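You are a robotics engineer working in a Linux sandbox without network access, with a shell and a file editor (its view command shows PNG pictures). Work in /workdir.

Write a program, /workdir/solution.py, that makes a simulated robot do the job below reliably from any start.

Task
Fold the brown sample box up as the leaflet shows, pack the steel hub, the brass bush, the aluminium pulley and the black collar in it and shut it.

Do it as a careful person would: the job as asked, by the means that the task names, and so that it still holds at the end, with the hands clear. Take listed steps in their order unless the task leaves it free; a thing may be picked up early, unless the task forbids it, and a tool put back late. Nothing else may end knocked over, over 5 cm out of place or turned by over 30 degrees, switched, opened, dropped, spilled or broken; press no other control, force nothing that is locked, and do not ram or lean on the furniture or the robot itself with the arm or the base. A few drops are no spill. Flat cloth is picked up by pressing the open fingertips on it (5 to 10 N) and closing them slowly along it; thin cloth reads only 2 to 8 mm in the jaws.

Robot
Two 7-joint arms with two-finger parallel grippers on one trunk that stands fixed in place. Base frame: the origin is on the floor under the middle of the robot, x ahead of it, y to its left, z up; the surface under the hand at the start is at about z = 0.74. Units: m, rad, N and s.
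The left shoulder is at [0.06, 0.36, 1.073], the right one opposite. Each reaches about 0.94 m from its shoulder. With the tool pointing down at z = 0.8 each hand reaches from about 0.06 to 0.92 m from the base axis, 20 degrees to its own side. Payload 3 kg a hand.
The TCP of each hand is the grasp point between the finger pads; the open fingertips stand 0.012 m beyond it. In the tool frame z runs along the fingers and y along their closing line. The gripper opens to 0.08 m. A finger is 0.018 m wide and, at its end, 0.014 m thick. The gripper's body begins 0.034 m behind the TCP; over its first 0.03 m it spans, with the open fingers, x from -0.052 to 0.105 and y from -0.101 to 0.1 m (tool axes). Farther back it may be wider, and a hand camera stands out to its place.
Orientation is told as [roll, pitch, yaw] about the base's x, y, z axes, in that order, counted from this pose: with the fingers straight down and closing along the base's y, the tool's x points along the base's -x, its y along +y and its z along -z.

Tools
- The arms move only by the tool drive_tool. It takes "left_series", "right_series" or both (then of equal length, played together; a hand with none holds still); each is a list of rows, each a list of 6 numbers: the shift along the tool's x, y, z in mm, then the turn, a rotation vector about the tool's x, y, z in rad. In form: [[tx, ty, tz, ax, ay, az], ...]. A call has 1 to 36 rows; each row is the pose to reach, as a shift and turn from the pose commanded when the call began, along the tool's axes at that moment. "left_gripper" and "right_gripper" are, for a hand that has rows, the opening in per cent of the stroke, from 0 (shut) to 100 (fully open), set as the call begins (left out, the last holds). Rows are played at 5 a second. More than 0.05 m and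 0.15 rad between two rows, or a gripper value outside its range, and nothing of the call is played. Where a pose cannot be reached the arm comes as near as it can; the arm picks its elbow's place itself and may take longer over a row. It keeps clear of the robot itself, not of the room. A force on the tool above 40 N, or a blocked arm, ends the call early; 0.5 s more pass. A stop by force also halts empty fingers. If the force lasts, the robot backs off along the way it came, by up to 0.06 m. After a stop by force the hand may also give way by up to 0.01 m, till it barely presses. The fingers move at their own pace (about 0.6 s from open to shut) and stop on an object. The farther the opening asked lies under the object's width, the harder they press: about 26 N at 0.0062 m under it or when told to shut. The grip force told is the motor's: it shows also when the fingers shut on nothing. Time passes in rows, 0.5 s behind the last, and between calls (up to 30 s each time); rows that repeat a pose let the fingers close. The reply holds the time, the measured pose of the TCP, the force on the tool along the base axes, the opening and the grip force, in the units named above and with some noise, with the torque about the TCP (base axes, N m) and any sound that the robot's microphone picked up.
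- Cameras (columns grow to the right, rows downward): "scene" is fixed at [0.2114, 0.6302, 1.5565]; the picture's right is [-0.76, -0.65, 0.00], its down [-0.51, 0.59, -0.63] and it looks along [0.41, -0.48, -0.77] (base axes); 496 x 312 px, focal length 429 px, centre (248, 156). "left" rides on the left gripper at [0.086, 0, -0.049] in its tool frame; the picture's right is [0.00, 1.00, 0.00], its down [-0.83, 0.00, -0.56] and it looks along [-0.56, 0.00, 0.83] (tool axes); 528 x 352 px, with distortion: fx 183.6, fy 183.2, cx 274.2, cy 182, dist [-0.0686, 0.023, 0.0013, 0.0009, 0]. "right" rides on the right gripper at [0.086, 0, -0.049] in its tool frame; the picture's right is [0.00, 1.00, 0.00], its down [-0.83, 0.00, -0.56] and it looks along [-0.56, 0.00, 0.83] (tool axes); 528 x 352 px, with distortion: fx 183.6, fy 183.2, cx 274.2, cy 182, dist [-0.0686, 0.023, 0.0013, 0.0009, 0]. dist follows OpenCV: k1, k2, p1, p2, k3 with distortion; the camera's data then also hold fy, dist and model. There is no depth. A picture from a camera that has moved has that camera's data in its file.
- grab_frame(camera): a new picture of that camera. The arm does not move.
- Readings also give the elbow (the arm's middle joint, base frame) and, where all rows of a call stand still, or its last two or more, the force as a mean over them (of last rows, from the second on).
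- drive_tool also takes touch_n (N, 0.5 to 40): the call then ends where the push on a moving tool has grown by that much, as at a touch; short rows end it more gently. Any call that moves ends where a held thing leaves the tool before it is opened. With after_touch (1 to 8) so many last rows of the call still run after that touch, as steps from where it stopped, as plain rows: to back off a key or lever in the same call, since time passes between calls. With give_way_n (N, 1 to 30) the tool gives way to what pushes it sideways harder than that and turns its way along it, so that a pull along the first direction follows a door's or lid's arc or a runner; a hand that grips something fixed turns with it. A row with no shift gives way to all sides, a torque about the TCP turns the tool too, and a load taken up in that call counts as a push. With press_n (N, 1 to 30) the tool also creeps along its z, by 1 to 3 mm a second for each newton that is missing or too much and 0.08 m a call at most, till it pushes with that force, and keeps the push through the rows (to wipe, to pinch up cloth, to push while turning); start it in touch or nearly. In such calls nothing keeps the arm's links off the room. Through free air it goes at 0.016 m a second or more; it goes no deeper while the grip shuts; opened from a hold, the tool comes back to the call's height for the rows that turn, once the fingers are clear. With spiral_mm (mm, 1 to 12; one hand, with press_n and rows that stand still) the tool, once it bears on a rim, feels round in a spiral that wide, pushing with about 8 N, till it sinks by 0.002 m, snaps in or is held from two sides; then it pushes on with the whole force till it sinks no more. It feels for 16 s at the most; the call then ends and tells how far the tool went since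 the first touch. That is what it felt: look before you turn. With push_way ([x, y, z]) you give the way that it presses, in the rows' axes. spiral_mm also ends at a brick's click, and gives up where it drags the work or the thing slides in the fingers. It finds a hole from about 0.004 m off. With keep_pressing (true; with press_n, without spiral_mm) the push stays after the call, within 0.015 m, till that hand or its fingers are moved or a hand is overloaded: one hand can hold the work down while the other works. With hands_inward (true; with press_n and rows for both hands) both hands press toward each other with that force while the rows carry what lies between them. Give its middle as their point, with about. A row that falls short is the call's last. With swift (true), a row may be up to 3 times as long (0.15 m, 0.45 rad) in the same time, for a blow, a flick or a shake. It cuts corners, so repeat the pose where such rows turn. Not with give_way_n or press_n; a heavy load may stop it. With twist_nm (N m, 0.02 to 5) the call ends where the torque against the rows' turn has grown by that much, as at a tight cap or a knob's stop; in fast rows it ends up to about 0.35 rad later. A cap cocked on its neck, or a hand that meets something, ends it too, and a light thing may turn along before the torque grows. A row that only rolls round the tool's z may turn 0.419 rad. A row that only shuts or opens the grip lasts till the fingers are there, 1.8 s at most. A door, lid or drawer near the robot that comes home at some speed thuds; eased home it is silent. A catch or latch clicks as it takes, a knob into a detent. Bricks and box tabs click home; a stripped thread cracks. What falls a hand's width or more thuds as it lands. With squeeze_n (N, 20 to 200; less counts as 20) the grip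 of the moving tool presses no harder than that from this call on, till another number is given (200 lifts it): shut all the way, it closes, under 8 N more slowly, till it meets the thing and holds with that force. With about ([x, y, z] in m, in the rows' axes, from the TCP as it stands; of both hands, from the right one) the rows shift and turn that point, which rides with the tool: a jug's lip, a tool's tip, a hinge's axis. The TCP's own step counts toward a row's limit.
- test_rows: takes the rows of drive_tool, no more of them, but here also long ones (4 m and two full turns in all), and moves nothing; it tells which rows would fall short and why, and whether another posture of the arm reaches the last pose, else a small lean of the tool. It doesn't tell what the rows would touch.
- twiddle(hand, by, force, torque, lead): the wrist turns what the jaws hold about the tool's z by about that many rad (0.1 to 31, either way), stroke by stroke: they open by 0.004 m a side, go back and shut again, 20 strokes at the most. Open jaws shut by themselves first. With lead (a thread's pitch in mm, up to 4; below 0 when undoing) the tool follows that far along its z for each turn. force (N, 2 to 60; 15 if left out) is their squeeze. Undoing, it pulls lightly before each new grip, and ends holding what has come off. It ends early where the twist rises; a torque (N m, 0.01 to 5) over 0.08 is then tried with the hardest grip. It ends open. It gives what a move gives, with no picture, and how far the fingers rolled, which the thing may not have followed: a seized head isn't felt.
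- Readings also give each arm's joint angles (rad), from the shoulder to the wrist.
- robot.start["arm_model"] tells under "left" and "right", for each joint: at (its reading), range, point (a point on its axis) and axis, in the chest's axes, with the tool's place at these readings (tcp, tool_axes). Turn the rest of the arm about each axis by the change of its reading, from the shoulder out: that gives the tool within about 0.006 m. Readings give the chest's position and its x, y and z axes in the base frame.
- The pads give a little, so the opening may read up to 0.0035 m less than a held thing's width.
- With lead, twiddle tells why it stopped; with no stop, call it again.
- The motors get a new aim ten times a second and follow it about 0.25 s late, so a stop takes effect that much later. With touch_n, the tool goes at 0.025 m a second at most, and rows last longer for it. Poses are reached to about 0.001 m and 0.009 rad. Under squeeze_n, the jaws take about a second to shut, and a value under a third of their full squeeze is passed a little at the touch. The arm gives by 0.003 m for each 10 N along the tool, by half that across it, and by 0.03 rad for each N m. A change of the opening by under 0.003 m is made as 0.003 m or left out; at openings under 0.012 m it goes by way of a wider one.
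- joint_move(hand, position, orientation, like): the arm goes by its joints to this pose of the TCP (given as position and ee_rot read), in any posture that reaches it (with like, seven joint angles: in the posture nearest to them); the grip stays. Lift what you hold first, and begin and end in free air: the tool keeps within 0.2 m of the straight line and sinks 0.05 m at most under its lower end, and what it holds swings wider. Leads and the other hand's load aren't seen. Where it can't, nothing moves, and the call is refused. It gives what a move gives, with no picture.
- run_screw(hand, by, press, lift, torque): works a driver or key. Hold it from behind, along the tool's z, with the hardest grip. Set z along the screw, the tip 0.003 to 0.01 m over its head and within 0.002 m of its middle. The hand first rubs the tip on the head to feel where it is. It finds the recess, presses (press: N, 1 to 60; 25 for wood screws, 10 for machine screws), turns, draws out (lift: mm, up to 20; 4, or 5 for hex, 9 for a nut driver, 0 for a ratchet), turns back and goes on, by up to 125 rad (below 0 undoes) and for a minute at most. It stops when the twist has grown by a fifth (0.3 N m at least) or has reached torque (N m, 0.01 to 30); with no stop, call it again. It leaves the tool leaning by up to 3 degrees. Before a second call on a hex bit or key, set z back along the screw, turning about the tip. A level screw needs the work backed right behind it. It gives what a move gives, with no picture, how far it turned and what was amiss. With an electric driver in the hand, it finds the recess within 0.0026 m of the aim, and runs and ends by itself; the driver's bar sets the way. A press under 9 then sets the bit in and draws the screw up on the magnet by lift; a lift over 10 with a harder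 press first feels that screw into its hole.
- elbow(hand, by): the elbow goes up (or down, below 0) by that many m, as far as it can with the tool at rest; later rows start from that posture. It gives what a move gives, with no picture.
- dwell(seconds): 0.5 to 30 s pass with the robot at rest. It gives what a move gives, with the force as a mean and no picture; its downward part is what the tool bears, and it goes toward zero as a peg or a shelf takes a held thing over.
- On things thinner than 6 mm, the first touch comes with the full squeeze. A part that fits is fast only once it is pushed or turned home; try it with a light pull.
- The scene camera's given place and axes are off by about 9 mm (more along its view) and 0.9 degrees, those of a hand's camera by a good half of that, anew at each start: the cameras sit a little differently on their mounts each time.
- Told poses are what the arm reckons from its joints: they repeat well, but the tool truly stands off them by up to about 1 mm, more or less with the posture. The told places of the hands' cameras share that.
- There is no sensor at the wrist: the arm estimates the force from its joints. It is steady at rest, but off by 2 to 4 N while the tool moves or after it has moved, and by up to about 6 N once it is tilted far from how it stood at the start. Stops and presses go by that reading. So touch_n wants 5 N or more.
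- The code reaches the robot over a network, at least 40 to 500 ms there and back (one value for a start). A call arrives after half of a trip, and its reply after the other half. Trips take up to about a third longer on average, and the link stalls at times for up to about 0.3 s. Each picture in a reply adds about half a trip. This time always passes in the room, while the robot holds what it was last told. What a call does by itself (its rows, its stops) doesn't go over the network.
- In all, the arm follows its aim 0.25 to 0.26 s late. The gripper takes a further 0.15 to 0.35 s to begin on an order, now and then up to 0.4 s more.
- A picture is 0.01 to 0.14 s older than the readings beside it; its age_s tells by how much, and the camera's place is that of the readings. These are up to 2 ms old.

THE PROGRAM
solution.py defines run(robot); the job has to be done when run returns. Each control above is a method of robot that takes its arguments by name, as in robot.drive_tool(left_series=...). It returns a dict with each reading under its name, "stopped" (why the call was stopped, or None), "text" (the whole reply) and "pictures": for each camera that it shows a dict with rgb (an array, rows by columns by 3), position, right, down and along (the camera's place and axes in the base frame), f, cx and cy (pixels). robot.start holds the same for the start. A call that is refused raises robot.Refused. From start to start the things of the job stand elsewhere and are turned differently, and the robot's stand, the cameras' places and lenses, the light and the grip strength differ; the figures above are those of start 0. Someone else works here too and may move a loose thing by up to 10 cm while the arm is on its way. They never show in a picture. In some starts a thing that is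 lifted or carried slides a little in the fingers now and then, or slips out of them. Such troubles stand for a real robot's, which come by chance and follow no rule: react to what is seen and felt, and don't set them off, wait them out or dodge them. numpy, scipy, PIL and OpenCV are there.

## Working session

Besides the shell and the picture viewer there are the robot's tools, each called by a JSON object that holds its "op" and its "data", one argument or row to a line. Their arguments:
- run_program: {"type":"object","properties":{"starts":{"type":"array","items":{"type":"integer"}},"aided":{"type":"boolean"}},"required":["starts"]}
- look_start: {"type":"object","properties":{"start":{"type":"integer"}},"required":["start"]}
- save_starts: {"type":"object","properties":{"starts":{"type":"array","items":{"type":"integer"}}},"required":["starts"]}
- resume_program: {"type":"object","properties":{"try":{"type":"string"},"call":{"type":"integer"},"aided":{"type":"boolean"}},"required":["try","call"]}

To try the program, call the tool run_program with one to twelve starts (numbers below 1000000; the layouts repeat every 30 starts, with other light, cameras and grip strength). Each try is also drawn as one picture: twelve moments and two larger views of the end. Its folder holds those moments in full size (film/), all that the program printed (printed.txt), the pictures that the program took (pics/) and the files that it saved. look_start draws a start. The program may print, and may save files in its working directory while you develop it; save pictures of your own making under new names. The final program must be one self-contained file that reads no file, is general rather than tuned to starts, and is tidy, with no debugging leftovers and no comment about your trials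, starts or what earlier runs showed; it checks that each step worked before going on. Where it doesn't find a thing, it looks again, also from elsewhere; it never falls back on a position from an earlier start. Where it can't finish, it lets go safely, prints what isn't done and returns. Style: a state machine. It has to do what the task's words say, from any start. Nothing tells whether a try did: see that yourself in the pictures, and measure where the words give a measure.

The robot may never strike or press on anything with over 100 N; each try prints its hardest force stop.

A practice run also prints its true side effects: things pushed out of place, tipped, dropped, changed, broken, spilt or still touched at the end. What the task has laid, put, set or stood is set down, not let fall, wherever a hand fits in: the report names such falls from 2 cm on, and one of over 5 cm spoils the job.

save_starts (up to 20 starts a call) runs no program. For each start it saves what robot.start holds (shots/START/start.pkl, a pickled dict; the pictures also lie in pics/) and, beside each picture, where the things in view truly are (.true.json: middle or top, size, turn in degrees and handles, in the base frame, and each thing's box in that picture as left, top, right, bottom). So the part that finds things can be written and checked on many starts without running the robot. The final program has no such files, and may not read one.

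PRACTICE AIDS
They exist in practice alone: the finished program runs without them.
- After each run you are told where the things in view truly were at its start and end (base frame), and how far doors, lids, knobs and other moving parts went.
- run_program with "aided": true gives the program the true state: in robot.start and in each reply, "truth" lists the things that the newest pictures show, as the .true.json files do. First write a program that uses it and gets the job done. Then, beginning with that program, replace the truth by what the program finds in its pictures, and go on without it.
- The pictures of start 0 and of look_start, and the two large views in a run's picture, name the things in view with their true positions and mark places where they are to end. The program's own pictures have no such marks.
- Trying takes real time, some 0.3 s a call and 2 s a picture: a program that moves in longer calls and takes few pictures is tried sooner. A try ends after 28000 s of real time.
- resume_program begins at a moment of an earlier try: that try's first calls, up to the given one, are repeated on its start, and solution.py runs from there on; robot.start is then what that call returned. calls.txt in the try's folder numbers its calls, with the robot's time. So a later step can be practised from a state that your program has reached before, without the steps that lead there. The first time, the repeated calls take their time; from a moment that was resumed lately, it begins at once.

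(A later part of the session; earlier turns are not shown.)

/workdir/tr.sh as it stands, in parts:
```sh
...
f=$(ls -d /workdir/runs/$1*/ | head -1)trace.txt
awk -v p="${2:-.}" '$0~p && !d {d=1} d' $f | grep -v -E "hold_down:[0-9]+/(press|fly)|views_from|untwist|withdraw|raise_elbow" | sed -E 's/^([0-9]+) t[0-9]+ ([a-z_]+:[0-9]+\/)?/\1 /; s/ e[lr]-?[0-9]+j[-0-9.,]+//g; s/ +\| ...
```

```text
truly, at the start (base frame, m): brown sample box middle [0.51, 0.124, 0.741], turned -28.0 degrees; steel hub middle [0.645, -0.054, 0.75], turned 148.0 degrees; brown sample box inside top [0.511, 0.126, 0.743], turned -28.0 degrees; brass bush middle [0.529, -0.131, 0.75], turned -128.0 degrees; aluminium pulley middle [0.455, -0.132, 0.75], turned -108.0 degrees; black collar middle [0.297, -0.079, 0.748], turned 157.0 degrees; brown sample box lid middle [0.602, 0.298, 0.741], turned to 0.0 degrees (shut 90.0, open 0.0); brown sample box back wall middle [0.557, 0.213, 0.741], turned to -0.0 degrees (shut 90.0, open 0.0); brown sample box right lid wing middle [0.692, 0.254, 0.741], turned to 0.0 degrees (shut 90.0, open 0.0); brown sample box right back ear middle [0.655, 0.161, 0.741], turned to 0.0 degrees (shut 90.0, open 0.0); brown sample box left lid wing middle [0.514, 0.347, 0.741], turned to 0.0 degrees (shut 90.0, open 0.0); brown sample box lid flap middle [0.644, 0.378, 0.741], turned to 0.0 degrees (shut 90.0, open 0.0); brown sample box left back ear middle [0.459, 0.264, 0.741], turned to 0.0 degrees (shut 90.0, open 0.0); brown sample box right side middle [0.608, 0.072, 0.741], turned to 0.0 degrees (shut 90.0, open 0.0); brown sample box left side middle [0.412, 0.176, 0.741], turned to 0.0 degrees (shut 90.0, open 0.0); leaflet middle [0.852, 0.084, 0.873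], turned -88.0 degrees
truly, at the end (base frame, m): brown sample box inside top [0.414, -0.139, 0.743], turned -24.0 degrees; brown sample box left lid wing middle [0.341, -0.103, 0.772], turned to 92.6 degrees (shut 90.0, open 0.0); brown sample box right lid wing middle [0.488, -0.17, 0.772], turned to 93.6 degrees (shut 90.0, open 0.0); brown sample box left side middle [0.334, -0.104, 0.766], turned to 89.2 degrees (shut 90.0, open 0.0); brown sample box right side middle [0.492, -0.176, 0.766], turned to 89.2 degrees (shut 90.0, open 0.0); brown sample box lid middle [0.416, -0.134, 0.79], turned to 92.4 degrees (shut 90.0, open 0.0); brown sample box back wall middle [0.445, -0.07, 0.766], turned to 87.4 degrees (shut 90.0, open 0.0); brown sample box wall top middle [0.382, -0.207, 0.79], turned to 80.0 degrees (shut 90.0, open 0.0); brown sample box inner wall middle [0.384, -0.204, 0.767], turned to 99.0 degrees (shut 90.0, open 0.0); brown sample box front wall middle [0.381, -0.21, 0.766], turned to 89.5 degrees (shut 90.0, open 0.0); leaflet middle [0.852, 0.084, 0.873], turned -88.0 degrees
truly, parts that move: brown sample box lid turns from 90 (shut) to 0 (open) degrees: 0 at the start, -0.3 to 92.4 on the way, 92.4 at the end; brown sample box back wall turns from 90 (shut) to 0 (open) degrees: -0 at the start, -1 to 90.5 on the way, 87.4 at the end; brown sample box right lid wing turns from 90 (shut) to 0 (open) degrees: 0 at the start, 0 to 157.8 on the way, 93.6 at the end; brown sample box right back ear turns from 90 (shut) to 0 (open) degrees: 0 at the start, -16.8 to 141.6 on the way, 89.4 at the end; brown sample box left lid wing turns from 90 (shut) to 0 (open) degrees: 0 at the start, 0 to 155.9 on the way, 92.6 at the end; brown sample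 box lid flap turns from 90 (shut) to 0 (open) degrees: 0 at the start, 0 to 102.6 on the way, 87.2 at the end; brown sample box left back ear turns from 90 (shut) to 0 (open) degrees: 0 at the start, -17.3 to 143.4 on the way, 89.4 at the end; brown sample box right side turns from 90 (shut) to 0 (open) degrees: 0 at the start, 0 to 143.6 on the way, 89.2 at the end
Setback while folding the sides up: stopped in row 3 (right hand): the force on the tool passed its limit at 40 N (the readings ar
Setback while folding the front wall up: the front stands at -14 degrees
Setback while folding the front wall up: the front stands at -12 degrees
The box is folded, packed and shut.
[748] end Ls89 Rs89 Lf90 Rf90 Lb89 Rb89 F90 Top80 In99 B87 Lid92 Lw93 Rw94 Fl87 clicks2 [ 36.1 -26.2  13. ] [-38.1  27.9  13. ] [-

start 14: the program ran to its end; ended at 2024 s after 861 calls; force stops 0; side effects: none; picture: runs/103_start14/film.png
truly, at the start (base frame, m): brown sample box middle [0.656, 0.299, 0.741], turned -12.0 degrees; steel hub middle [0.756, 0.102, 0.75], turned 94.0 degrees; brown sample box inside top [0.656, 0.3, 0.743], turned -12.0 degrees; brass bush middle [0.725, -0.028, 0.75], turned 80.0 degrees; aluminium pulley middle [0.577, -0.236, 0.75], turned -61.0 degrees; black collar middle [0.526, -0.103, 0.748], turned 76.0 degrees; brown sample box left side middle [0.548, 0.322, 0.741], turned to 0.0 degrees (shut 90.0, open 0.0); brown sample box left front ear middle [0.526, 0.222, 0.741], turned to -0.0 degrees (shut 90.0, open 0.0); brown sample box left back ear middle [0.569, 0.42, 0.741], turned to 0.0 degrees (shut 90.0, open 0.0); brown sample box front wall middle [0.634, 0.2, 0.741], turned to -0.0 degrees (shut 90.0, open 0.0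); brown sample box back wall middle [0.677, 0.397, 0.741], turned to -0.0 degrees (shut 90.0, open 0.0); brown sample box wall top middle [0.629, 0.173, 0.741], turned to -0.0 degrees (shut 90.0, open 0.0); brown sample box inner wall middle [0.623, 0.147, 0.741], turned to 0.0 degrees (shut 90.0, open 0.0); brown sample box left lid wing middle [0.6, 0.515, 0.741], turned to 0.0 degrees (shut 90.0, open 0.0); brown sample box right side middle [0.764, 0.275, 0.741], turned to 0.0 degrees (shut 90.0, open 0.0); brown sample box lid middle [0.697, 0.49, 0.741], turned to 0.0 degrees (shut 90.0, open 0.0)
truly, at the end (base frame, m): brown sample box left lid wing middle [0.465, -0.103, 0.771], turned to 93.7 degrees (shut 90.0, open 0.0); brown sample box right lid wing middle [0.608, -0.179, 0.771], turned to 92.1 degrees (shut 90.0, open 0.0); brown sample box left side middle [0.458, -0.103, 0.766], turned to 89.2 degrees (shut 90.0, open 0.0); brown sample box right side middle [0.611, -0.186, 0.766], turned to 89.2 degrees (shut 90.0, open 0.0); brown sample box lid middle [0.538, -0.138, 0.789], turned to 92.8 degrees (shut 90.0, open 0.0); brown sample box back wall middle [0.571, -0.076, 0.766], turned to 87.4 degrees (shut 90.0, open 0.0); brown sample box wall top middle [0.5, -0.209, 0.79], turned to 78.6 degrees (shut 90.0, open 0.0); brown sample box inner wall middle [0.501, -0.206, 0.767], turned to 100.4 degrees (shut 90.0, open 0.0); brown sample box front wall middle [0.498, -0.212, 0.766], turned to 89.5 degrees (shut 90.0, open 0.0)
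truly, parts that move: brown sample box left side turns from 90 (shut) to 0 (open) degrees: 0 at the start, 0 to 142.1 on the way, 89.2 at the end; brown sample box left front ear turns from 90 (shut) to 0 (open) degrees: -0 at the start, -12.4 to 142.9 on the way, 89.6 at the end; brown sample box left back ear turns from 90 (shut) to 0 (open) degrees: 0 at the start, -12.7 to 142.4 on the way, 89.5 at the end; brown sample box front wall turns from 90 (shut) to 0 (open) degrees: -0 at the start, -0 to 92.2 on the way, 89.5 at the end; brown sample box back wall turns from 90 (shut) to 0 (open) degrees: -0 at the start, -1.6 to 90.5 on the way, 87.4 at the end; brown sample box wall top turns from 90 (shut) to 0 (open) degrees: -0 at the start, -0.2 to 80.5 on the way, 78.6 at the end; brown sample box inner wall turns from 90 (shut) to 0 (open) degrees: 0 at the start, 0 to 120.3 on the way, 100.4 at the end; brown sample box left lid wing turns from 90 (shut) to 0 (open) degrees: 0 at the start, 0 to 157.5 on the way, 93.7 at the end
Setback while laying the blank ready: stopped in row 4 (right hand): the held thing left the tool; the commanded pose is now the m
Setback while laying the blank ready: stopped in row 6 (right hand): the held thing left the tool; the commanded pose is now the m
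Setback while locking the inner wall: the front stands at 52 degrees
The box is folded, packed and shut.
[861] end Ls89 Rs89 Lf90 Rf90 Lb90 Rb90 F90 Top79 In100 B87 Lid93 Lw94 Rw92 Fl87 clicks2 [ 36.7 -29.6  13. ] [-37.7  29.4  13. ] [

start 20: the program ran to its end; ended at 1514 s after 647 calls; force stops 0; side effects: none; picture: runs/103_start20/film.png
truly, at the start (base frame, m): brown sample box middle [0.547, 0.227, 0.741], turned -19.0 degrees; steel hub middle [0.686, 0.001, 0.75], turned 99.0 degrees; brown sample box inside top [0.547, 0.229, 0.743], turned -19.0 degrees; brass bush middle [0.636, -0.15, 0.75], turned -58.0 degrees; aluminium pulley middle [0.622, -0.072, 0.75], turned -162.0 degrees; black collar middle [0.723, -0.123, 0.748], turned 74.0 degrees; brown sample box back wall middle [0.58, 0.322, 0.741], turned to -0.0 degrees (shut 90.0, open 0.0); brown sample box lid middle [0.611, 0.413, 0.741], turned to 0.0 degrees (shut 90.0, open 0.0); brown sample box left lid wing middle [0.517, 0.448, 0.741], turned to 0.0 degrees (shut 90.0, open 0.0); brown sample box left back ear middle [0.475, 0.358, 0.741], turned to 0.0 degrees (shut 90.0, open 0.0); brown sample box right lid wing middle [0.707, 0.383, 0.741], turned to 0.0 degrees (shut 90.0, open 0.0); brown sample box right back ear middle [0.684, 0.286, 0.741], turned to 0.0 degrees (shut 90.0, open 0.0); brown sample box lid flap middle [0.641, 0.499, 0.741], turned to 0.0 degrees (shut 90.0, open 0.0); brown sample box left side middle [0.442, 0.264, 0.741], turned to 0.0 degrees (shut 90.0, open 0.0); brown sample box right side middle [0.651, 0.191, 0.741], turned to 0.0 degrees (shut 90.0, open 0.0); leaflet middle [0.91, 0.365, 0.873], turned -101.0 degrees
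truly, at the end (base frame, m): brown sample box left lid wing middle [0.447, -0.061, 0.771], turned to 92.1 degrees (shut 90.0, open 0.0); brown sample box right lid wing middle [0.595, -0.127, 0.771], turned to 93.3 degrees (shut 90.0, open 0.0); brown sample box left side middle [0.44, -0.062, 0.766], turned to 89.2 degrees (shut 90.0, open 0.0); brown sample box right side middle [0.599, -0.133, 0.766], turned to 89.2 degrees (shut 90.0, open 0.0); brown sample box lid middle [0.522, -0.091, 0.789], turned to 92.8 degrees (shut 90.0, open 0.0); brown sample box back wall middle [0.551, -0.027, 0.766], turned to 87.4 degrees (shut 90.0, open 0.0); brown sample box wall top middle [0.489, -0.165, 0.79], turned to 78.3 degrees (shut 90.0, open 0.0); brown sample box inner wall middle [0.491, -0.162, 0.767], turned to 100.7 degrees (shut 90.0, open 0.0); brown sample box front wall middle [0.488, -0.168, 0.766], turned to 89.5 degrees (shut 90.0, open 0.0)
truly, parts that move: brown sample box back wall turns from 90 (shut) to 0 (open) degrees: -0 at the start, -1.1 to 90.5 on the way, 87.4 at the end; brown sample box lid turns from 90 (shut) to 0 (open) degrees: 0 at the start, -0.3 to 92.8 on the way, 92.8 at the end; brown sample box left lid wing turns from 90 (shut) to 0 (open) degrees: 0 at the start, 0 to 154.7 on the way, 92.1 at the end; brown sample box left back ear turns from 90 (shut) to 0 (open) degrees: 0 at the start, -14.9 to 142.7 on the way, 89.5 at the end; brown sample box right lid wing turns from 90 (shut) to 0 (open) degrees: 0 at the start, 0 to 156.8 on the way, 93.3 at the end; brown sample box right back ear turns from 90 (shut) to 0 (open) degrees: 0 at the start, -13.8 to 142.3 on the way, 89.4 at the end; brown sample box lid flap turns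 from 90 (shut) to 0 (open) degrees: 0 at the start, 0 to 100.4 on the way, 86.8 at the end; brown sample box left side turns from 90 (shut) to 0 (open) degrees: 0 at the start, 0 to 143.2 on the way, 89.2 at the end
The box is folded, packed and shut.
[647] end Ls89 Rs89 Lf90 Rf90 Lb90 Rb89 F90 Top78 In101 B87 Lid93 Lw92 Rw93 Fl87 clicks2 [ 35.9 -30.   13. ] [-39.   27.4  13. ] [

start 21: the program ran to its end; ended at 1503 s after 664 calls; force stops 0; side effects: none; picture: runs/103_start21/film.png
truly, at the start (base frame, m): brown sample box middle [0.443, 0.296, 0.741], turned -15.0 degrees; steel hub middle [0.357, 0.052, 0.75], turned -46.0 degrees; brown sample box inside top [0.444, 0.298, 0.743], turned -15.0 degrees; brass bush middle [0.611, -0.062, 0.75], turned -125.0 degrees; aluminium pulley middle [0.57, 0.036, 0.75], turned 108.0 degrees; black collar middle [0.392, -0.105, 0.748], turned 160.0 degrees; brown sample box back wall middle [0.469, 0.394, 0.741], turned to -0.0 degrees (shut 90.0, open 0.0); brown sample box left side middle [0.336, 0.325, 0.741], turned to 0.0 degrees (shut 90.0, open 0.0); brown sample box left back ear middle [0.362, 0.422, 0.741], turned to 0.0 degrees (shut 90.0, open 0.0); brown sample box front wall middle [0.417, 0.199, 0.741], turned to -0.0 degrees (shut 90.0, open 0.0); brown sample box right side middle [0.55, 0.268, 0.741], turned to 0.0 degrees (shut 90.0, open 0.0); brown sample box right back ear middle [0.576, 0.365, 0.741], turned to 0.0 degrees (shut 90.0, open 0.0); brown sample box wall top middle [0.41, 0.173, 0.741], turned to -0.0 degrees (shut 90.0, open 0.0); brown sample box left front ear middle [0.31, 0.226, 0.741], turned to -0.0 degrees (shut 90.0, open 0.0); brown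 sample box inner wall middle [0.403, 0.147, 0.741], turned to 0.0 degrees (shut 90.0, open 0.0); brown sample box lid middle [0.494, 0.486, 0.741], turned to 0.0 degrees (shut 90.0, open 0.0)
truly, at the end (base frame, m): brown sample box middle [0.418, -0.138, 0.741], turned -25.0 degrees; steel hub middle [0.439, -0.179, 0.753], turned -130.0 degrees; brown sample box inside top [0.418, -0.137, 0.743], turned -25.0 degrees; brass bush middle [0.395, -0.096, 0.753], turned 170.0 degrees; aluminium pulley middle [0.373, -0.151, 0.753], turned 125.0 degrees; black collar middle [0.46, -0.127, 0.751], turned -155.0 degrees; brown sample box lid flap middle [0.512, 0.068, 0.878], turned to 56.3 degrees (shut 90.0, open 0.0); brown sample box left lid wing middle [0.411, 0.043, 0.831], turned to 92.3 degrees (shut 90.0, open 0.0); brown sample box lid middle [0.489, 0.017, 0.815], turned to -0.3 degrees (shut 90.0, open 0.0); brown sample box right lid wing middle [0.558, -0.024, 0.831], turned to 95.3 degrees (shut 90.0, open 0.0); brown sample box wall top middle [0.387, -0.205, 0.79], turned to 79.0 degrees (shut 90.0, open 0.0)
truly, parts that move: brown sample box back wall turns from 90 (shut) to 0 (open) degrees: -0 at the start, -1.8 to 42.2 on the way, 37.9 at the end; brown sample box left side turns from 90 (shut) to 0 (open) degrees: 0 at the start, 0 to 142.4 on the way, 88.7 at the end; brown sample box left back ear turns from 90 (shut) to 0 (open) degrees: 0 at the start, -13.4 to 143.8 on the way, 85.3 at the end; brown sample box front wall turns from 90 (shut) to 0 (open) degrees: -0 at the start, -0.2 to 92.4 on the way, 89.5 at the end; brown sample box right side turns from 90 (shut) to 0 (open) degrees: 0 at the start, 0 to 143.5 on the way, 88.7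 at the end; brown sample box right back ear turns from 90 (shut) to 0 (open) degrees: 0 at the start, -16.4 to 142.1 on the way, 84.4 at the end; brown sample box wall top turns from 90 (shut) to 0 (open) degrees: -0 at the start, -0.2 to 80.4 on the way, 79 at the end; brown sample box left front ear turns from 90 (shut) to 0 (open) degrees: -0 at the start, -13.1 to 144.5 on the way, 89.6 at the end
Setback while packing the parts: a part was not found
Setback while packing the parts: a part was not found
Setback while packing the parts: a part was not found
Not done: packing the parts, shutting the lid
[664] end Ls89 Rs89 Lf90 Rf90 Lb85 Rb84 F90 Top79 In100 B40 Lw92 Rw95 Fl56 clicks2 [ 36.4 -28.3  13. ] [-38.6  28.3  13. ] [-35.3

start 23: the program ran to its end; ended at 217 s after 138 calls; force stops 0; side effects: none; picture: runs/103_start23/film.png
truly, at the start (base frame, m): brown sample box middle [0.538, 0.367, 0.741], turned 136.0 degrees; steel hub middle [0.425, -0.051, 0.75], turned -98.0 degrees; brown sample box inside top [0.537, 0.366, 0.743], turned 136.0 degrees; brass bush middle [0.492, -0.075, 0.75], turned -26.0 degrees; aluminium pulley middle [0.563, -0.062, 0.75], turned 84.0 degrees; black collar middle [0.729, -0.018, 0.748], turned -111.0 degrees; brown sample box right side middle [0.458, 0.444, 0.741], turned to 0.0 degrees (shut 90.0, open 0.0); brown sample box right front ear middle [0.529, 0.518, 0.741], turned to -0.0 degrees (shut 90.0, open 0.0); brown sample box front wall middle [0.608, 0.44, 0.741], turned to -0.0 degrees (shut 90.0, open 0.0); brown sample box left lid wing middle [0.473, 0.154, 0.741], turned to 0.0 degrees (shut 90.0, open 0.0); brown sample box wall top middle [0.627, 0.46, 0.741], turned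 to -0.0 degrees (shut 90.0, open 0.0); brown sample box right back ear middle [0.389, 0.371, 0.741], turned to 0.0 degrees (shut 90.0, open 0.0); brown sample box inner wall middle [0.645, 0.479, 0.741], turned to 0.0 degrees (shut 90.0, open 0.0); brown sample box back wall middle [0.468, 0.294, 0.741], turned to -0.0 degrees (shut 90.0, open 0.0); brown sample box left side middle [0.618, 0.291, 0.741], turned to 0.0 degrees (shut 90.0, open 0.0); brown sample box lid flap middle [0.34, 0.16, 0.741], turned to 0.0 degrees (shut 90.0, open 0.0)
truly, at the end (base frame, m): brown sample box middle [0.557, 0.298, 0.742], turned 108.0 degrees; steel hub middle [0.365, -0.244, 0.75], turned -99.0 degrees; brown sample box inside top [0.555, 0.297, 0.743], turned 108.0 degrees; brass bush middle [0.605, -0.179, 0.75], turned 15.0 degrees; aluminium pulley middle [0.664, -0.128, 0.75], turned 84.0 degrees; black collar middle [0.745, -0.035, 0.748], turned -111.0 degrees
truly, parts that move: brown sample box right side turns from 90 (shut) to 0 (open) degrees: 0 at the start, 0 to 0 on the way, 0 at the end; brown sample box right front ear turns from 90 (shut) to 0 (open) degrees: -0 at the start, -0 to -0 on the way, -0 at the end; brown sample box front wall turns from 90 (shut) to 0 (open) degrees: -0 at the start, -0 to -0 on the way, -0 at the end; brown sample box left lid wing turns from 90 (shut) to 0 (open) degrees: 0 at the start, 0 to 0 on the way, 0 at the end; brown sample box wall top turns from 90 (shut) to 0 (open) degrees: -0 at the start, -0 to -0 on the way, -0 at the end; brown sample box right back ear turns from 90 (shut) to 0 (open) degrees: 0 at the start, 0 to 0 on the way, 0 at the end; brown sample box inner wall turns from 90 (shut) to 0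 (open) degrees: 0 at the start, 0 to 0 on the way, 0 at the end; brown sample box back wall turns from 90 (shut) to 0 (open) degrees: -0 at the start, -0 to -0 on the way, -0 at the end
Setback while laying the blank ready: there is no hold on the box to drag it by
Setback while laying the blank ready: there is no hold on the box to drag it by
Setback while laying the blank ready: there is no hold on the box to drag it by
Not done: laying the blank ready, folding the sides up, turning the ears in, folding the front wall up, locking the inner wall, folding the 
[138] end  clicks0 [-456.1  350.1   10. ] [-468.5  101.8   10. ] [-438.2   29.9   10. ] [-374.8  -75.9    8. ]

start 25: the program ran to its end; ended at 1827 s after 800 calls; force stops 0; side effects: none; picture: runs/103_start25/film.png
truly, at the start (base frame, m): brown sample box middle [0.536, 0.231, 0.741], turned -6.0 degrees; steel hub middle [0.437, -0.171, 0.75], turned -141.0 degrees; brown sample box inside top [0.536, 0.233, 0.743], turned -6.0 degrees; brass bush middle [0.661, -0.199, 0.75], turned -24.0 degrees; aluminium pulley middle [0.418, -0.007, 0.75], turned 178.0 degrees; black collar middle [0.612, -0.1, 0.748], turned -92.0 degrees; brown sample box front wall middle [0.525, 0.131, 0.741], turned to -0.0 degrees (shut 90.0, open 0.0); brown sample box wall top middle [0.522, 0.104, 0.741], turned to -0.0 degrees (shut 90.0, open 0.0); brown sample box right side middle [0.646, 0.219, 0.741], turned to 0.0 degrees (shut 90.0, open 0.0); brown sample box inner wall middle [0.519, 0.077, 0.741], turned to 0.0 degrees (shut 90.0, open 0.0); brown sample box right front ear middle [0.635, 0.117, 0.741], turned to -0.0 degrees (shut 90.0, open 0.0); brown sample box left side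 middle [0.426, 0.243, 0.741], turned to 0.0 degrees (shut 90.0, open 0.0); brown sample box left front ear middle [0.415, 0.141, 0.741], turned to -0.0 degrees (shut 90.0, open 0.0); brown sample box back wall middle [0.547, 0.331, 0.741], turned to -0.0 degrees (shut 90.0, open 0.0); brown sample box right back ear middle [0.657, 0.319, 0.741], turned to 0.0 degrees (shut 90.0, open 0.0); brown sample box left back ear middle [0.437, 0.343, 0.741], turned to 0.0 degrees (shut 90.0, open 0.0)
truly, at the end (base frame, m): brown sample box left lid wing middle [0.408, -0.072, 0.771], turned to 91.9 degrees (shut 90.0, open 0.0); brown sample box right lid wing middle [0.557, -0.136, 0.771], turned to 94.1 degrees (shut 90.0, open 0.0); brown sample box right side middle [0.56, -0.143, 0.766], turned to 89.3 degrees (shut 90.0, open 0.0); brown sample box left side middle [0.401, -0.074, 0.766], turned to 89.3 degrees (shut 90.0, open 0.0); brown sample box lid middle [0.484, -0.102, 0.789], turned to 92.9 degrees (shut 90.0, open 0.0); brown sample box back wall middle [0.511, -0.037, 0.766], turned to 87.4 degrees (shut 90.0, open 0.0); brown sample box wall top middle [0.452, -0.176, 0.79], turned to 83.3 degrees (shut 90.0, open 0.0); brown sample box inner wall middle [0.453, -0.172, 0.767], turned to 95.8 degrees (shut 90.0, open 0.0); brown sample box front wall middle [0.45, -0.179, 0.766], turned to 89.4 degrees (shut 90.0, open 0.0)
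truly, parts that move: brown sample box front wall turns from 90 (shut) to 0 (open) degrees: -0 at the start, -0.3 to 92 on the way, 89.4 at the end; brown sample box wall top turns from 90 (shut) to 0 (open) degrees: -0 at the start, -0.2 to 87.3 on the way, 83.3 at the end; brown sample box right side turns from 90 (shut) to 0 (open) degrees: 0 at the start, 0 to 143.6 on the way, 89.3 at the end; brown sample box inner wall turns from 90 (shut) to 0 (open) degrees: 0 at the start, 0 to 109.2 on the way, 95.8 at the end; brown sample box right front ear turns from 90 (shut) to 0 (open) degrees: -0 at the start, -16.4 to 140.1 on the way, 89.6 at the end; brown sample box left side turns from 90 (shut) to 0 (open) degrees: 0 at the start, 0 to 142.9 on the way, 89.3 at the end; brown sample box left front ear turns from 90 (shut) to 0 (open) degrees: -0 at the start, -14.1 to 142 on the way, 89.6 at the end; brown sample box back wall turns from 90 (shut) to 0 (open) degrees: -0 at the start, -1.2 to 90.5 on the way, 87.4 at the end
Setback while packing the parts: stopped in row 4 (right hand): the held thing left the tool; the commanded pose is now the measur
The box is folded, packed and shut.
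[800] end Ls89 Rs89 Lf90 Rf90 Lb89 Rb89 F89 Top83 In96 B87 Lid93 Lw92 Rw94 Fl87 clicks2 [ 36.3 -25.7  13. ] [-37.7  32.9  13. ] [-

start 26: the program ran to its end; ended at 1896 s after 820 calls; force stops 0; side effects: none; picture: runs/103_start26/film.png
truly, at the start (base frame, m): brown sample box middle [0.523, 0.187, 0.741], turned 47.0 degrees; steel hub middle [0.376, -0.086, 0.75], turned -132.0 degrees; brown sample box inside top [0.521, 0.188, 0.743], turned 47.0 degrees; brass bush middle [0.474, -0.094, 0.75], turned -160.0 degrees; aluminium pulley middle [0.651, -0.001, 0.75], turned 166.0 degrees; black collar middle [0.367, 0.005, 0.748], turned 122.0 degrees; brown sample box right side middle [0.598, 0.268, 0.741], turned to 0.0 degrees (shut 90.0, open 0.0); brown sample box right front ear middle [0.673, 0.199, 0.741], turned to -0.0 degrees (shut 90.0, open 0.0); brown sample box front wall middle [0.597, 0.119, 0.741], turned to -0.0 degrees (shut 90.0, open 0.0); brown sample box right back ear middle [0.524, 0.336, 0.741], turned to 0.0 degrees (shut 90.0, open 0.0); brown sample box back wall middle [0.449, 0.255, 0.741], turned to -0.0 degrees (shut 90.0, open 0.0); brown sample box wall top middle [0.617, 0.1, 0.741], turned to -0.0 degrees (shut 90.0, open 0.0); brown sample box inner wall middle [0.637, 0.082, 0.741], turned to 0.0 degrees (shut 90.0, open 0.0); brown sample box left side middle [0.448, 0.106, 0.741], turned to 0.0 degrees (shut 90.0, open 0.0); leaflet middle [0.835, 0.281, 0.873], turned -85.0 degrees; brown sample box left front ear middle [0.523, 0.036, 0.741], turned to -0.0 degrees (shut 90.0, open 0.0)
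truly, at the end (base frame, m): brown sample box right lid wing middle [0.486, -0.168, 0.771], turned to 93.2 degrees (shut 90.0, open 0.0); brown sample box left lid wing middle [0.339, -0.099, 0.771], turned to 89.8 degrees (shut 90.0, open 0.0); brown sample box right side middle [0.49, -0.174, 0.766], turned to 89.3 degrees (shut 90.0, open 0.0); brown sample box left side middle [0.333, -0.101, 0.766], turned to 89.3 degrees (shut 90.0, open 0.0); brown sample box lid middle [0.414, -0.131, 0.789], turned to 93.1 degrees (shut 90.0, open 0.0); brown sample box back wall middle [0.444, -0.067, 0.766], turned to 87.4 degrees (shut 90.0, open 0.0); brown sample box wall top middle [0.38, -0.204, 0.79], turned to 82.2 degrees (shut 90.0, open 0.0); brown sample box inner wall middle [0.382, -0.201, 0.767], turned to 96.8 degrees (shut 90.0, open 0.0); brown sample box front wall middle [0.379, -0.207, 0.766], turned to 89.4 degrees (shut 90.0, open 0.0)
truly, parts that move: brown sample box right side turns from 90 (shut) to 0 (open) degrees: 0 at the start, 0 to 144.8 on the way, 89.3 at the end; brown sample box right front ear turns from 90 (shut) to 0 (open) degrees: -0 at the start, -19.2 to 140.6 on the way, 89.6 at the end; brown sample box front wall turns from 90 (shut) to 0 (open) degrees: -0 at the start, -0 to 91.2 on the way, 89.4 at the end; brown sample box right back ear turns from 90 (shut) to 0 (open) degrees: 0 at the start, -19.6 to 142.1 on the way, 89.4 at the end; brown sample box back wall turns from 90 (shut) to 0 (open) degrees: -0 at the start, -1.7 to 90.5 on the way, 87.4 at the end; brown sample box wall top turns from 90 (shut) to 0 (open) degrees: -0 at the start, -0.2 to 82.3 on the way, 82.2 at the end; brown sample box inner wall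 turns from 90 (shut) to 0 (open) degrees: 0 at the start, 0 to 118 on the way, 96.8 at the end; brown sample box left side turns from 90 (shut) to 0 (open) degrees: 0 at the start, 0 to 143.8 on the way, 89.3 at the end
Setback while locking the inner wall: the front stands at 50 degrees
Setback while shutting the lid: the lid stands at 85 degrees
The box is folded, packed and shut.
[820] end Ls89 Rs89 Lf90 Rf90 Lb89 Rb89 F89 Top82 In97 B87 Lid93 Lw90 Rw93 Fl87 clicks2 [ 35.7 -27.9  13. ] [-39.2  31.   13. ] [-

start 28: the program ran to its end; ended at 1648 s after 660 calls; force stops 0; side effects: none; picture: runs/103_start28/film.png
truly, at the start (base frame, m): brown sample box middle [0.593, 0.115, 0.741], turned -2.0 degrees; steel hub middle [0.613, -0.122, 0.75], turned -104.0 degrees; brown sample box inside top [0.593, 0.117, 0.743], turned -2.0 degrees; brass bush middle [0.52, -0.248, 0.75], turned -130.0 degrees; aluminium pulley middle [0.437, -0.173, 0.75], turned -59.0 degrees; black collar middle [0.441, -0.29, 0.748], turned 149.0 degrees; brown sample box back wall middle [0.597, 0.216, 0.741], turned to -0.0 degrees (shut 90.0, open 0.0); brown sample box lid middle [0.602, 0.311, 0.741], turned to 0.0 degrees (shut 90.0, open 0.0); leaflet middle [0.836, 0.197, 0.873], turned -90.0 degrees; brown sample box right back ear middle [0.708, 0.21, 0.741], turned to 0.0 degrees (shut 90.0, open 0.0); brown sample box left back ear middle [0.487, 0.22, 0.741], turned to 0.0 degrees (shut 90.0, open 0.0); brown sample box right lid wing middle [0.702, 0.31, 0.741], turned to 0.0 degrees (shut 90.0, open 0.0); brown sample box left lid wing middle [0.502, 0.318, 0.741], turned to 0.0 degrees (shut 90.0, open 0.0); brown sample box right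 side middle [0.704, 0.11, 0.741], turned to 0.0 degrees (shut 90.0, open 0.0); brown sample box left side middle [0.482, 0.12, 0.741], turned to 0.0 degrees (shut 90.0, open 0.0); brown sample box lid flap middle [0.606, 0.402, 0.741], turned to 0.0 degrees (shut 90.0, open 0.0)
truly, at the end (base frame, m): brown sample box left lid wing middle [0.367, -0.09, 0.771], turned to 91.6 degrees (shut 90.0, open 0.0); brown sample box right lid wing middle [0.514, -0.159, 0.771], turned to 95.2 degrees (shut 90.0, open 0.0); brown sample box left side middle [0.361, -0.091, 0.766], turned to 89.2 degrees (shut 90.0, open 0.0); brown sample box right side middle [0.518, -0.164, 0.766], turned to 89.2 degrees (shut 90.0, open 0.0); brown sample box lid middle [0.442, -0.122, 0.789], turned to 91.5 degrees (shut 90.0, open 0.0); brown sample box back wall middle [0.472, -0.058, 0.766], turned to 88.6 degrees (shut 90.0, open 0.0); brown sample box wall top middle [0.408, -0.194, 0.79], turned to 81.4 degrees (shut 90.0, open 0.0); brown sample box inner wall middle [0.41, -0.191, 0.767], turned to 97.7 degrees (shut 90.0, open 0.0); brown sample box front wall middle [0.407, -0.197, 0.766], turned to 89.5 degrees (shut 90.0, open 0.0); leaflet middle [0.836, 0.197, 0.873], turned -90.0 degrees
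truly, parts that move: brown sample box back wall turns from 90 (shut) to 0 (open) degrees: -0 at the start, -0.9 to 90.5 on the way, 88.6 at the end; brown sample box lid turns from 90 (shut) to 0 (open) degrees: 0 at the start, -0.3 to 91.5 on the way, 91.5 at the end; brown sample box right back ear turns from 90 (shut) to 0 (open) degrees: 0 at the start, -13.4 to 141.6 on the way, 89.5 at the end; brown sample box left back ear turns from 90 (shut) to 0 (open) degrees: 0 at the start, -16.3 to 142.6 on the way, 89.5 at the end; brown sample box right lid wing turns from 90 (shut) to 0 (open) degrees: 0 at the start, 0 to 159.5 on the way, 95.2 at the end; brown sample box left lid wing turns from 90 (shut) to 0 (open) degrees: 0 at the start, 0 to 153.6 on the way, 91.6 at the end; brown sample box right side turns from 90 (shut) to 0 (open) degrees: 0 at the start, 0 to 142.4 on the way, 89.2 at the end; brown sample box left side turns from 90 (shut) to 0 (open) degrees: 0 at the start, 0 to 143.4 on the way, 89.2 at the end
The box is folded, packed and shut.
[660] end Ls89 Rs89 Lf90 Rf90 Lb90 Rb90 F90 Top81 In98 B89 Lid92 Lw92 Rw95 Fl88 clicks2 [ 36.4 -25.4  13. ] [-38.5  31.3  13. ] [-

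start 29: the program ran to its end; ended at 1608 s after 727 calls; force stops 0; side effects: none; picture: runs/103_start29/film.png
truly, at the start (base frame, m): brown sample box middle [0.675, 0.224, 0.741], turned -5.0 degrees; steel hub middle [0.561, -0.284, 0.75], turned 75.0 degrees; brown sample box inside top [0.675, 0.226, 0.743], turned -5.0 degrees; brass bush middle [0.559, -0.043, 0.75], turned 81.0 degrees; aluminium pulley middle [0.814, -0.089, 0.75], turned 106.0 degrees; black collar middle [0.724, -0.12, 0.748], turned 174.0 degrees; brown sample box left side middle [0.565, 0.234, 0.741], turned to 0.0 degrees (shut 90.0, open 0.0); brown sample box left back ear middle [0.574, 0.334, 0.741], turned to 0.0 degrees (shut 90.0, open 0.0); brown sample box left front ear middle [0.556, 0.132, 0.741], turned to -0.0 degrees (shut 90.0, open 0.0); brown sample box front wall middle [0.666, 0.124, 0.741], turned to -0.0 degrees (shut 90.0, open 0.0); brown sample box back wall middle [0.684, 0.325, 0.741], turned to -0.0 degrees (shut 90.0, open 0.0); brown sample box wall top middle [0.664, 0.097, 0.741], turned to -0.0 degrees (shut 90.0, open 0.0); brown sample box left lid wing middle [0.593, 0.432, 0.741], turned to 0.0 degrees (shut 90.0, open 0.0); brown sample box inner wall middle [0.662, 0.07, 0.741], turned to 0.0 degrees (shut 90.0, open 0.0); brown sample box lid middle [0.692, 0.42, 0.741], turned to 0.0 degrees (shut 90.0, open 0.0); brown sample box right side middle [0.786, 0.215, 0.741], turned to 0.0 degrees (shut 90.0, open 0.0)
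truly, at the end (base frame, m): brown sample box middle [0.627, -0.017, 0.742], turned -27.0 degrees; steel hub middle [0.561, -0.284, 0.75], turned 75.0 degrees; brown sample box inside top [0.628, -0.016, 0.743], turned -27.0 degrees; brass bush middle [0.724, -0.232, 0.75], turned 81.0 degrees; aluminium pulley middle [0.808, -0.235, 0.75], turned 70.0 degrees; black collar middle [0.776, -0.168, 0.748], turned 174.0 degrees; brown sample box inner wall middle [0.589, -0.092, 0.794], turned to 68.2 degrees (shut 90.0, open 0.0); brown sample box wall top middle [0.579, -0.112, 0.783], turned to 40.5 degrees (shut 90.0, open 0.0); brown sample box right front ear middle [0.645, -0.112, 0.768], turned to 84.0 degrees (shut 90.0, open 0.0); brown sample box front wall middle [0.585, -0.099, 0.761], turned to 52.1 degrees (shut 90.0, open 0.0); brown sample box left front ear middle [0.54, -0.058, 0.768], turned to 84.8 degrees (shut 90.0, open 0.0); brown sample box lid flap middle [0.757, 0.239, 0.742], turned to 0.4 degrees (shut 90.0, open 0.0); brown sample box lid middle [0.716, 0.158, 0.741], turned to 0.0 degrees (shut 90.0, open 0.0); brown sample box right side middle [0.706, -0.058, 0.766], turned to 85.0 degrees (shut 90.0, open 0.0); brown sample box left lid wing middle [0.628, 0.206, 0.742], turned to 0.1 degrees (shut 90.0, open 0.0); brown sample box left side middle [0.548, 0.023, 0.766], turned to 85.5 degrees (shut 90.0, open 0.0)
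truly, parts that move: brown sample box left side turns from 90 (shut) to 0 (open) degrees: 0 at the start, 0 to 143.1 on the way, 85.5 at the end; brown sample box left back ear turns from 90 (shut) to 0 (open) degrees: 0 at the start, -14.8 to 142.4 on the way, 83.5 at the end; brown sample box left front ear turns from 90 (shut) to 0 (open) degrees: -0 at the start, -14.5 to 142.9 on the way, 84.8 at the end; brown sample box front wall turns from 90 (shut) to 0 (open) degrees: -0 at the start, -0 to 91.3 on the way, 52.1 at the end; brown sample box back wall turns from 90 (shut) to 0 (open) degrees: -0 at the start, -1.2 to 6.1 on the way, -0 at the end; brown sample box wall top turns from 90 (shut) to 0 (open) degrees: -0 at the start, -0.2 to 70.1 on the way, 40.5 at the end; brown sample box left lid wing turns from 90 (shut) to 0 (open) degrees: 0 at the start, 0 to 0.1 on the way, 0.1 at the end; brown sample box inner wall turns from 90 (shut) to 0 (open) degrees: 0 at the start, 0 to 114.7 on the way, 68.2 at the end
Setback while laying the blank ready: stopped in row 1 (right hand): the held thing left the tool; the commanded pose is now the m
Setback while locking the inner wall: the front stands at 50 degrees
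Setback while locking the inner wall: the front stands at 50 degrees
Setback while locking the inner wall: the front stands at 50 degrees
Not done: locking the inner wall, folding the wings, folding the flap, folding the back wall up, packing the parts, shutting the lid
[727] end Ls86 Rs85 Lf85 Rf84 Lb84 Rb84 F52 Top40 In68 clicks0 [  62.7 -267.3   10. ] [ 184.1 -146.8   10. ] [ 260.3 -111.2   10.
```

```bash
cd /workdir; cp -r src /tmp/src_103; lk(){ awk '/== lock_front/{d++} d==1' runs/103_start$1/trace.txt | grep -E 'roll_front|press_front|press_home|!!' | sed -E 's/^([0-9]+) t[0-9]+ ([a-z_]+:[0-9]+\/)?//; s/STOP.*held thing.*/LOST/; s/\(the readings.*//; s/^(roll_|press_)//' | tail -n +$2 | head -$3 | cut -c1-110; echo; }; lk 29 6 30; lk 26 9 22; lk 0 1 14
```

```text
front:1157 R(-1.5,-59.0,39.9)F(-1,-4,5)w37 | Top61 
front:1158 R(-1.5,-59.5,25.0)F(2,-4,6)w37 | Ls86 Lf93 Rf93 Top60 In75 
front:1160 R(-1.1,-64.8,23.0)F(2,1,-1)w28 | Lf91 Rf91 F90 In88  LOST
front:1160 R(-1.5,-66.1,21.3)F(1,1,2)w27 | Lf89 Rf89 F88 Top62 In90 
front:1160 R(-1.6,-69.6,20.1)F(-0,2,0)w20 | Top63 In100 
front:1160 R(-1.3,-71.1,19.1)F(-0,1,-1)w15.7g3 | F89 In106 
front:1182 R(-1.1,-71.1,14.3)F(1,1,2)w15.4g2 | In108 
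front:1183 R(-1.2,-73.0,11.7)F(1,2,2)w10.9g2 | F90 In114 
home:1173 R(-1.1,-72.9,8.4)F(3,2,5)w10.9g2 |  
home:1173 R(-1.0,-73.0,8.4)F(2,4,8)w10.9g2 |  
home:1173 R(-1.3,-72.8,8.3)F(-1,2,14)w11.2g2 |  
home:1173 R(-1.2,-73.0,8.0)F(-1,3,17)w11.2g2 | Top67 In111 
home:1173 R(-1.2,-72.9,7.6)F(-0,4,20)w11.2g4 | Top70 In108 B-1 
home:1173 R(-1.1,-73.0,7.6)F(-1,6,22)w11.2g2 |  
home:1173 R(-1.0,-72.8,7.6)F(-1,2,25)w11.2g3 |  
front:1182 R(-1.3,-70.3,12.3)F(2,0,-2)w16.2g1 | Top64 In107 B1 
front:1183 R(-1.1,-72.7,12.1)F(1,1,-2)w10.9g2 | In113 
home:1173 R(-1.6,-73.1,8.0)F(-1,1,4)w10.9g1 |  
home:1173 R(-1.6,-73.2,7.9)F(1,4,6)w10.9g1 | Top65 B-0 
home:1173 R(-1.6,-73.2,7.8)F(0,2,10)w10.9g2 | Top66 In111 
home:1173 R(-1.6,-72.8,7.5)F(-1,3,16)w11.2g3 | Top70 In108 
home:1173 R(-1.4,-72.9,7.6)F(-2,1,20)w11.2g3 |  
home:1173 R(-1.3,-72.9,7.7)F(-1,6,21)w11.2g2 | B-1 
home:1173 R(-1.3,-73.0,7.6)F(-1,3,22)w11.2g3 |  
front:1182 R(-1.6,-69.7,12.1)F(0,-0,-3)w16.8g2 | F89 Top66 In104 B1 
front:1183 R(-1.5,-72.6,11.7)F(1,2,-2)w11.2g2 | In112 
home:1173 R(-1.6,-73.2,8.1)F(2,1,4)w11.2g2 |  
home:1173 R(-1.7,-73.2,8.1)F(1,3,7)w11.2g1 |  
home:1173 R(-1.7,-73.0,8.0)F(1,4,11)w11.2g2 | Top67 In110 B-0 
home:1173 R(-1.6,-72.8,7.7)F(-1,2,17)w11.5g3 | Top70 In107 

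front:1160 R(-1.0,-67.4,20.7)F(-0,1,5)w28 | In93 
front:1160 R(-1.3,-68.3,19.7)F(0,2,2)w21 | Top62 In98 
front:1160 R(-1.4,-71.0,19.9)F(1,1,1)w16.2g2 | F89 In105 
front:1182 R(-1.3,-70.7,14.6)F(1,2,5)w15.9g2 | In108  LOST
front:1182 R(-1.4,-70.4,14.4)F(1,1,4)w16.2g2 |  
front:1183 R(-0.9,-72.2,13.2)F(1,-0,3)w11.6g2 | F90 Top61 In115 
home:1173 R(-0.9,-72.0,9.0)F(1,3,7)w11.6g2 | In116 
home:1173 R(-0.9,-72.0,9.0)F(0,2,12)w11.6g2 |  
home:1173 R(-0.9,-72.0,8.8)F(-1,3,16)w11.9g3 | Top63 In113 
home:1173 R(-0.7,-71.9,8.3)F(-1,0,23)w12.4g5 | Top68 In108 
home:1173 R(-0.8,-72.2,8.2)F(-0,3,23)w12.2g4 | Top68 B-1 
home:1173 R(-0.8,-72.2,8.1)F(-1,3,25)w12.2g4 | Top70 In106 
home:1173 R(-0.8,-72.2,8.1)F(-1,2,28)w12.4g4 |  
front:1182 R(-1.2,-70.0,13.0)F(-0,0,0)w16.2g2 | Top63 In108 B1 
front:1183 R(-0.8,-71.9,12.5)F(-0,1,2)w11.9g1 | In114 
home:1173 R(-0.9,-72.2,9.0)F(-1,1,5)w11.6g1 |  
home:1173 R(-1.0,-72.0,9.0)F(0,2,11)w11.9g2 | In113 
home:1173 R(-0.9,-72.1,8.7)F(-1,3,15)w11.9g2 | Top66 In110 
home:1173 R(-0.8,-72.6,8.3)F(-0,4,20)w11.9g3 | Top69 In107 B-1 
home:1173 R(-0.8,-72.7,8.2)F(-0,3,25)w12.2g3 |  
home:1173 R(-0.8,-72.7,8.2)F(-1,2,28)w12.2g3 | In107 
home:1173 R(-0.8,-72.8,8.2)F(-1,4,27)w12.2g3 |  

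fly:676 L(-0.9,161.0,100.1)F(4,1,-1)w80 el92j-0.4,0.6 R(-2.3,-202.9,111.4)F(-0,2,0)w48 | B-0 
front:1153 R(-1.3,-196.9,56.3)F(0,1,0)w48 |  
front:1154 R(-2.2,-72.6,73.3)F(-1,-1,1)w47 | Lf105 Rf104 F92 Top57 In9 B3 
front:1155 R(-2.4,-65.4,56.1)F(-2,-4,6)w47 | Top55 In30 B-0 
front:1156 R(-1.3,-62.0,47.9)F(-1,-5,19)w46 | Lf102 Rf101 Top42 In59 
front:1157 R(-1.8,-58.5,39.7)F(1,-1,5)w36 | Lf95 Rf95 F91 Top58 
front:1158 R(-1.6,-58.9,24.8)F(-0,1,4)w36 | Ls86 Lf93 Rf93 In78 
front:1160 R(-1.9,-63.8,22.5)F(-1,2,0)w28 | Lf91 Rf91 F90 In90  LOST
front:1160 R(-1.2,-64.4,21.1)F(-2,2,3)w27 | Lf90 Rf90 Top59 In93 
front:1160 R(-1.9,-67.9,19.6)F(-0,3,1)w21 | In103 
front:1160 R(-2.0,-70.1,19.7)F(0,3,-1)w15.6g4 | In110  LOST
front:1160 R(-2.1,-70.2,19.7)F(0,2,-1)w15.3g4 |  
front:1182 R(-2.0,-70.5,13.8)F(-0,1,3)w14.8g2 | Top58 In114 
front:1183 R(-2.1,-71.4,12.1)F(-1,2,0)w11.4g3 | F90 Top56 In120 
```

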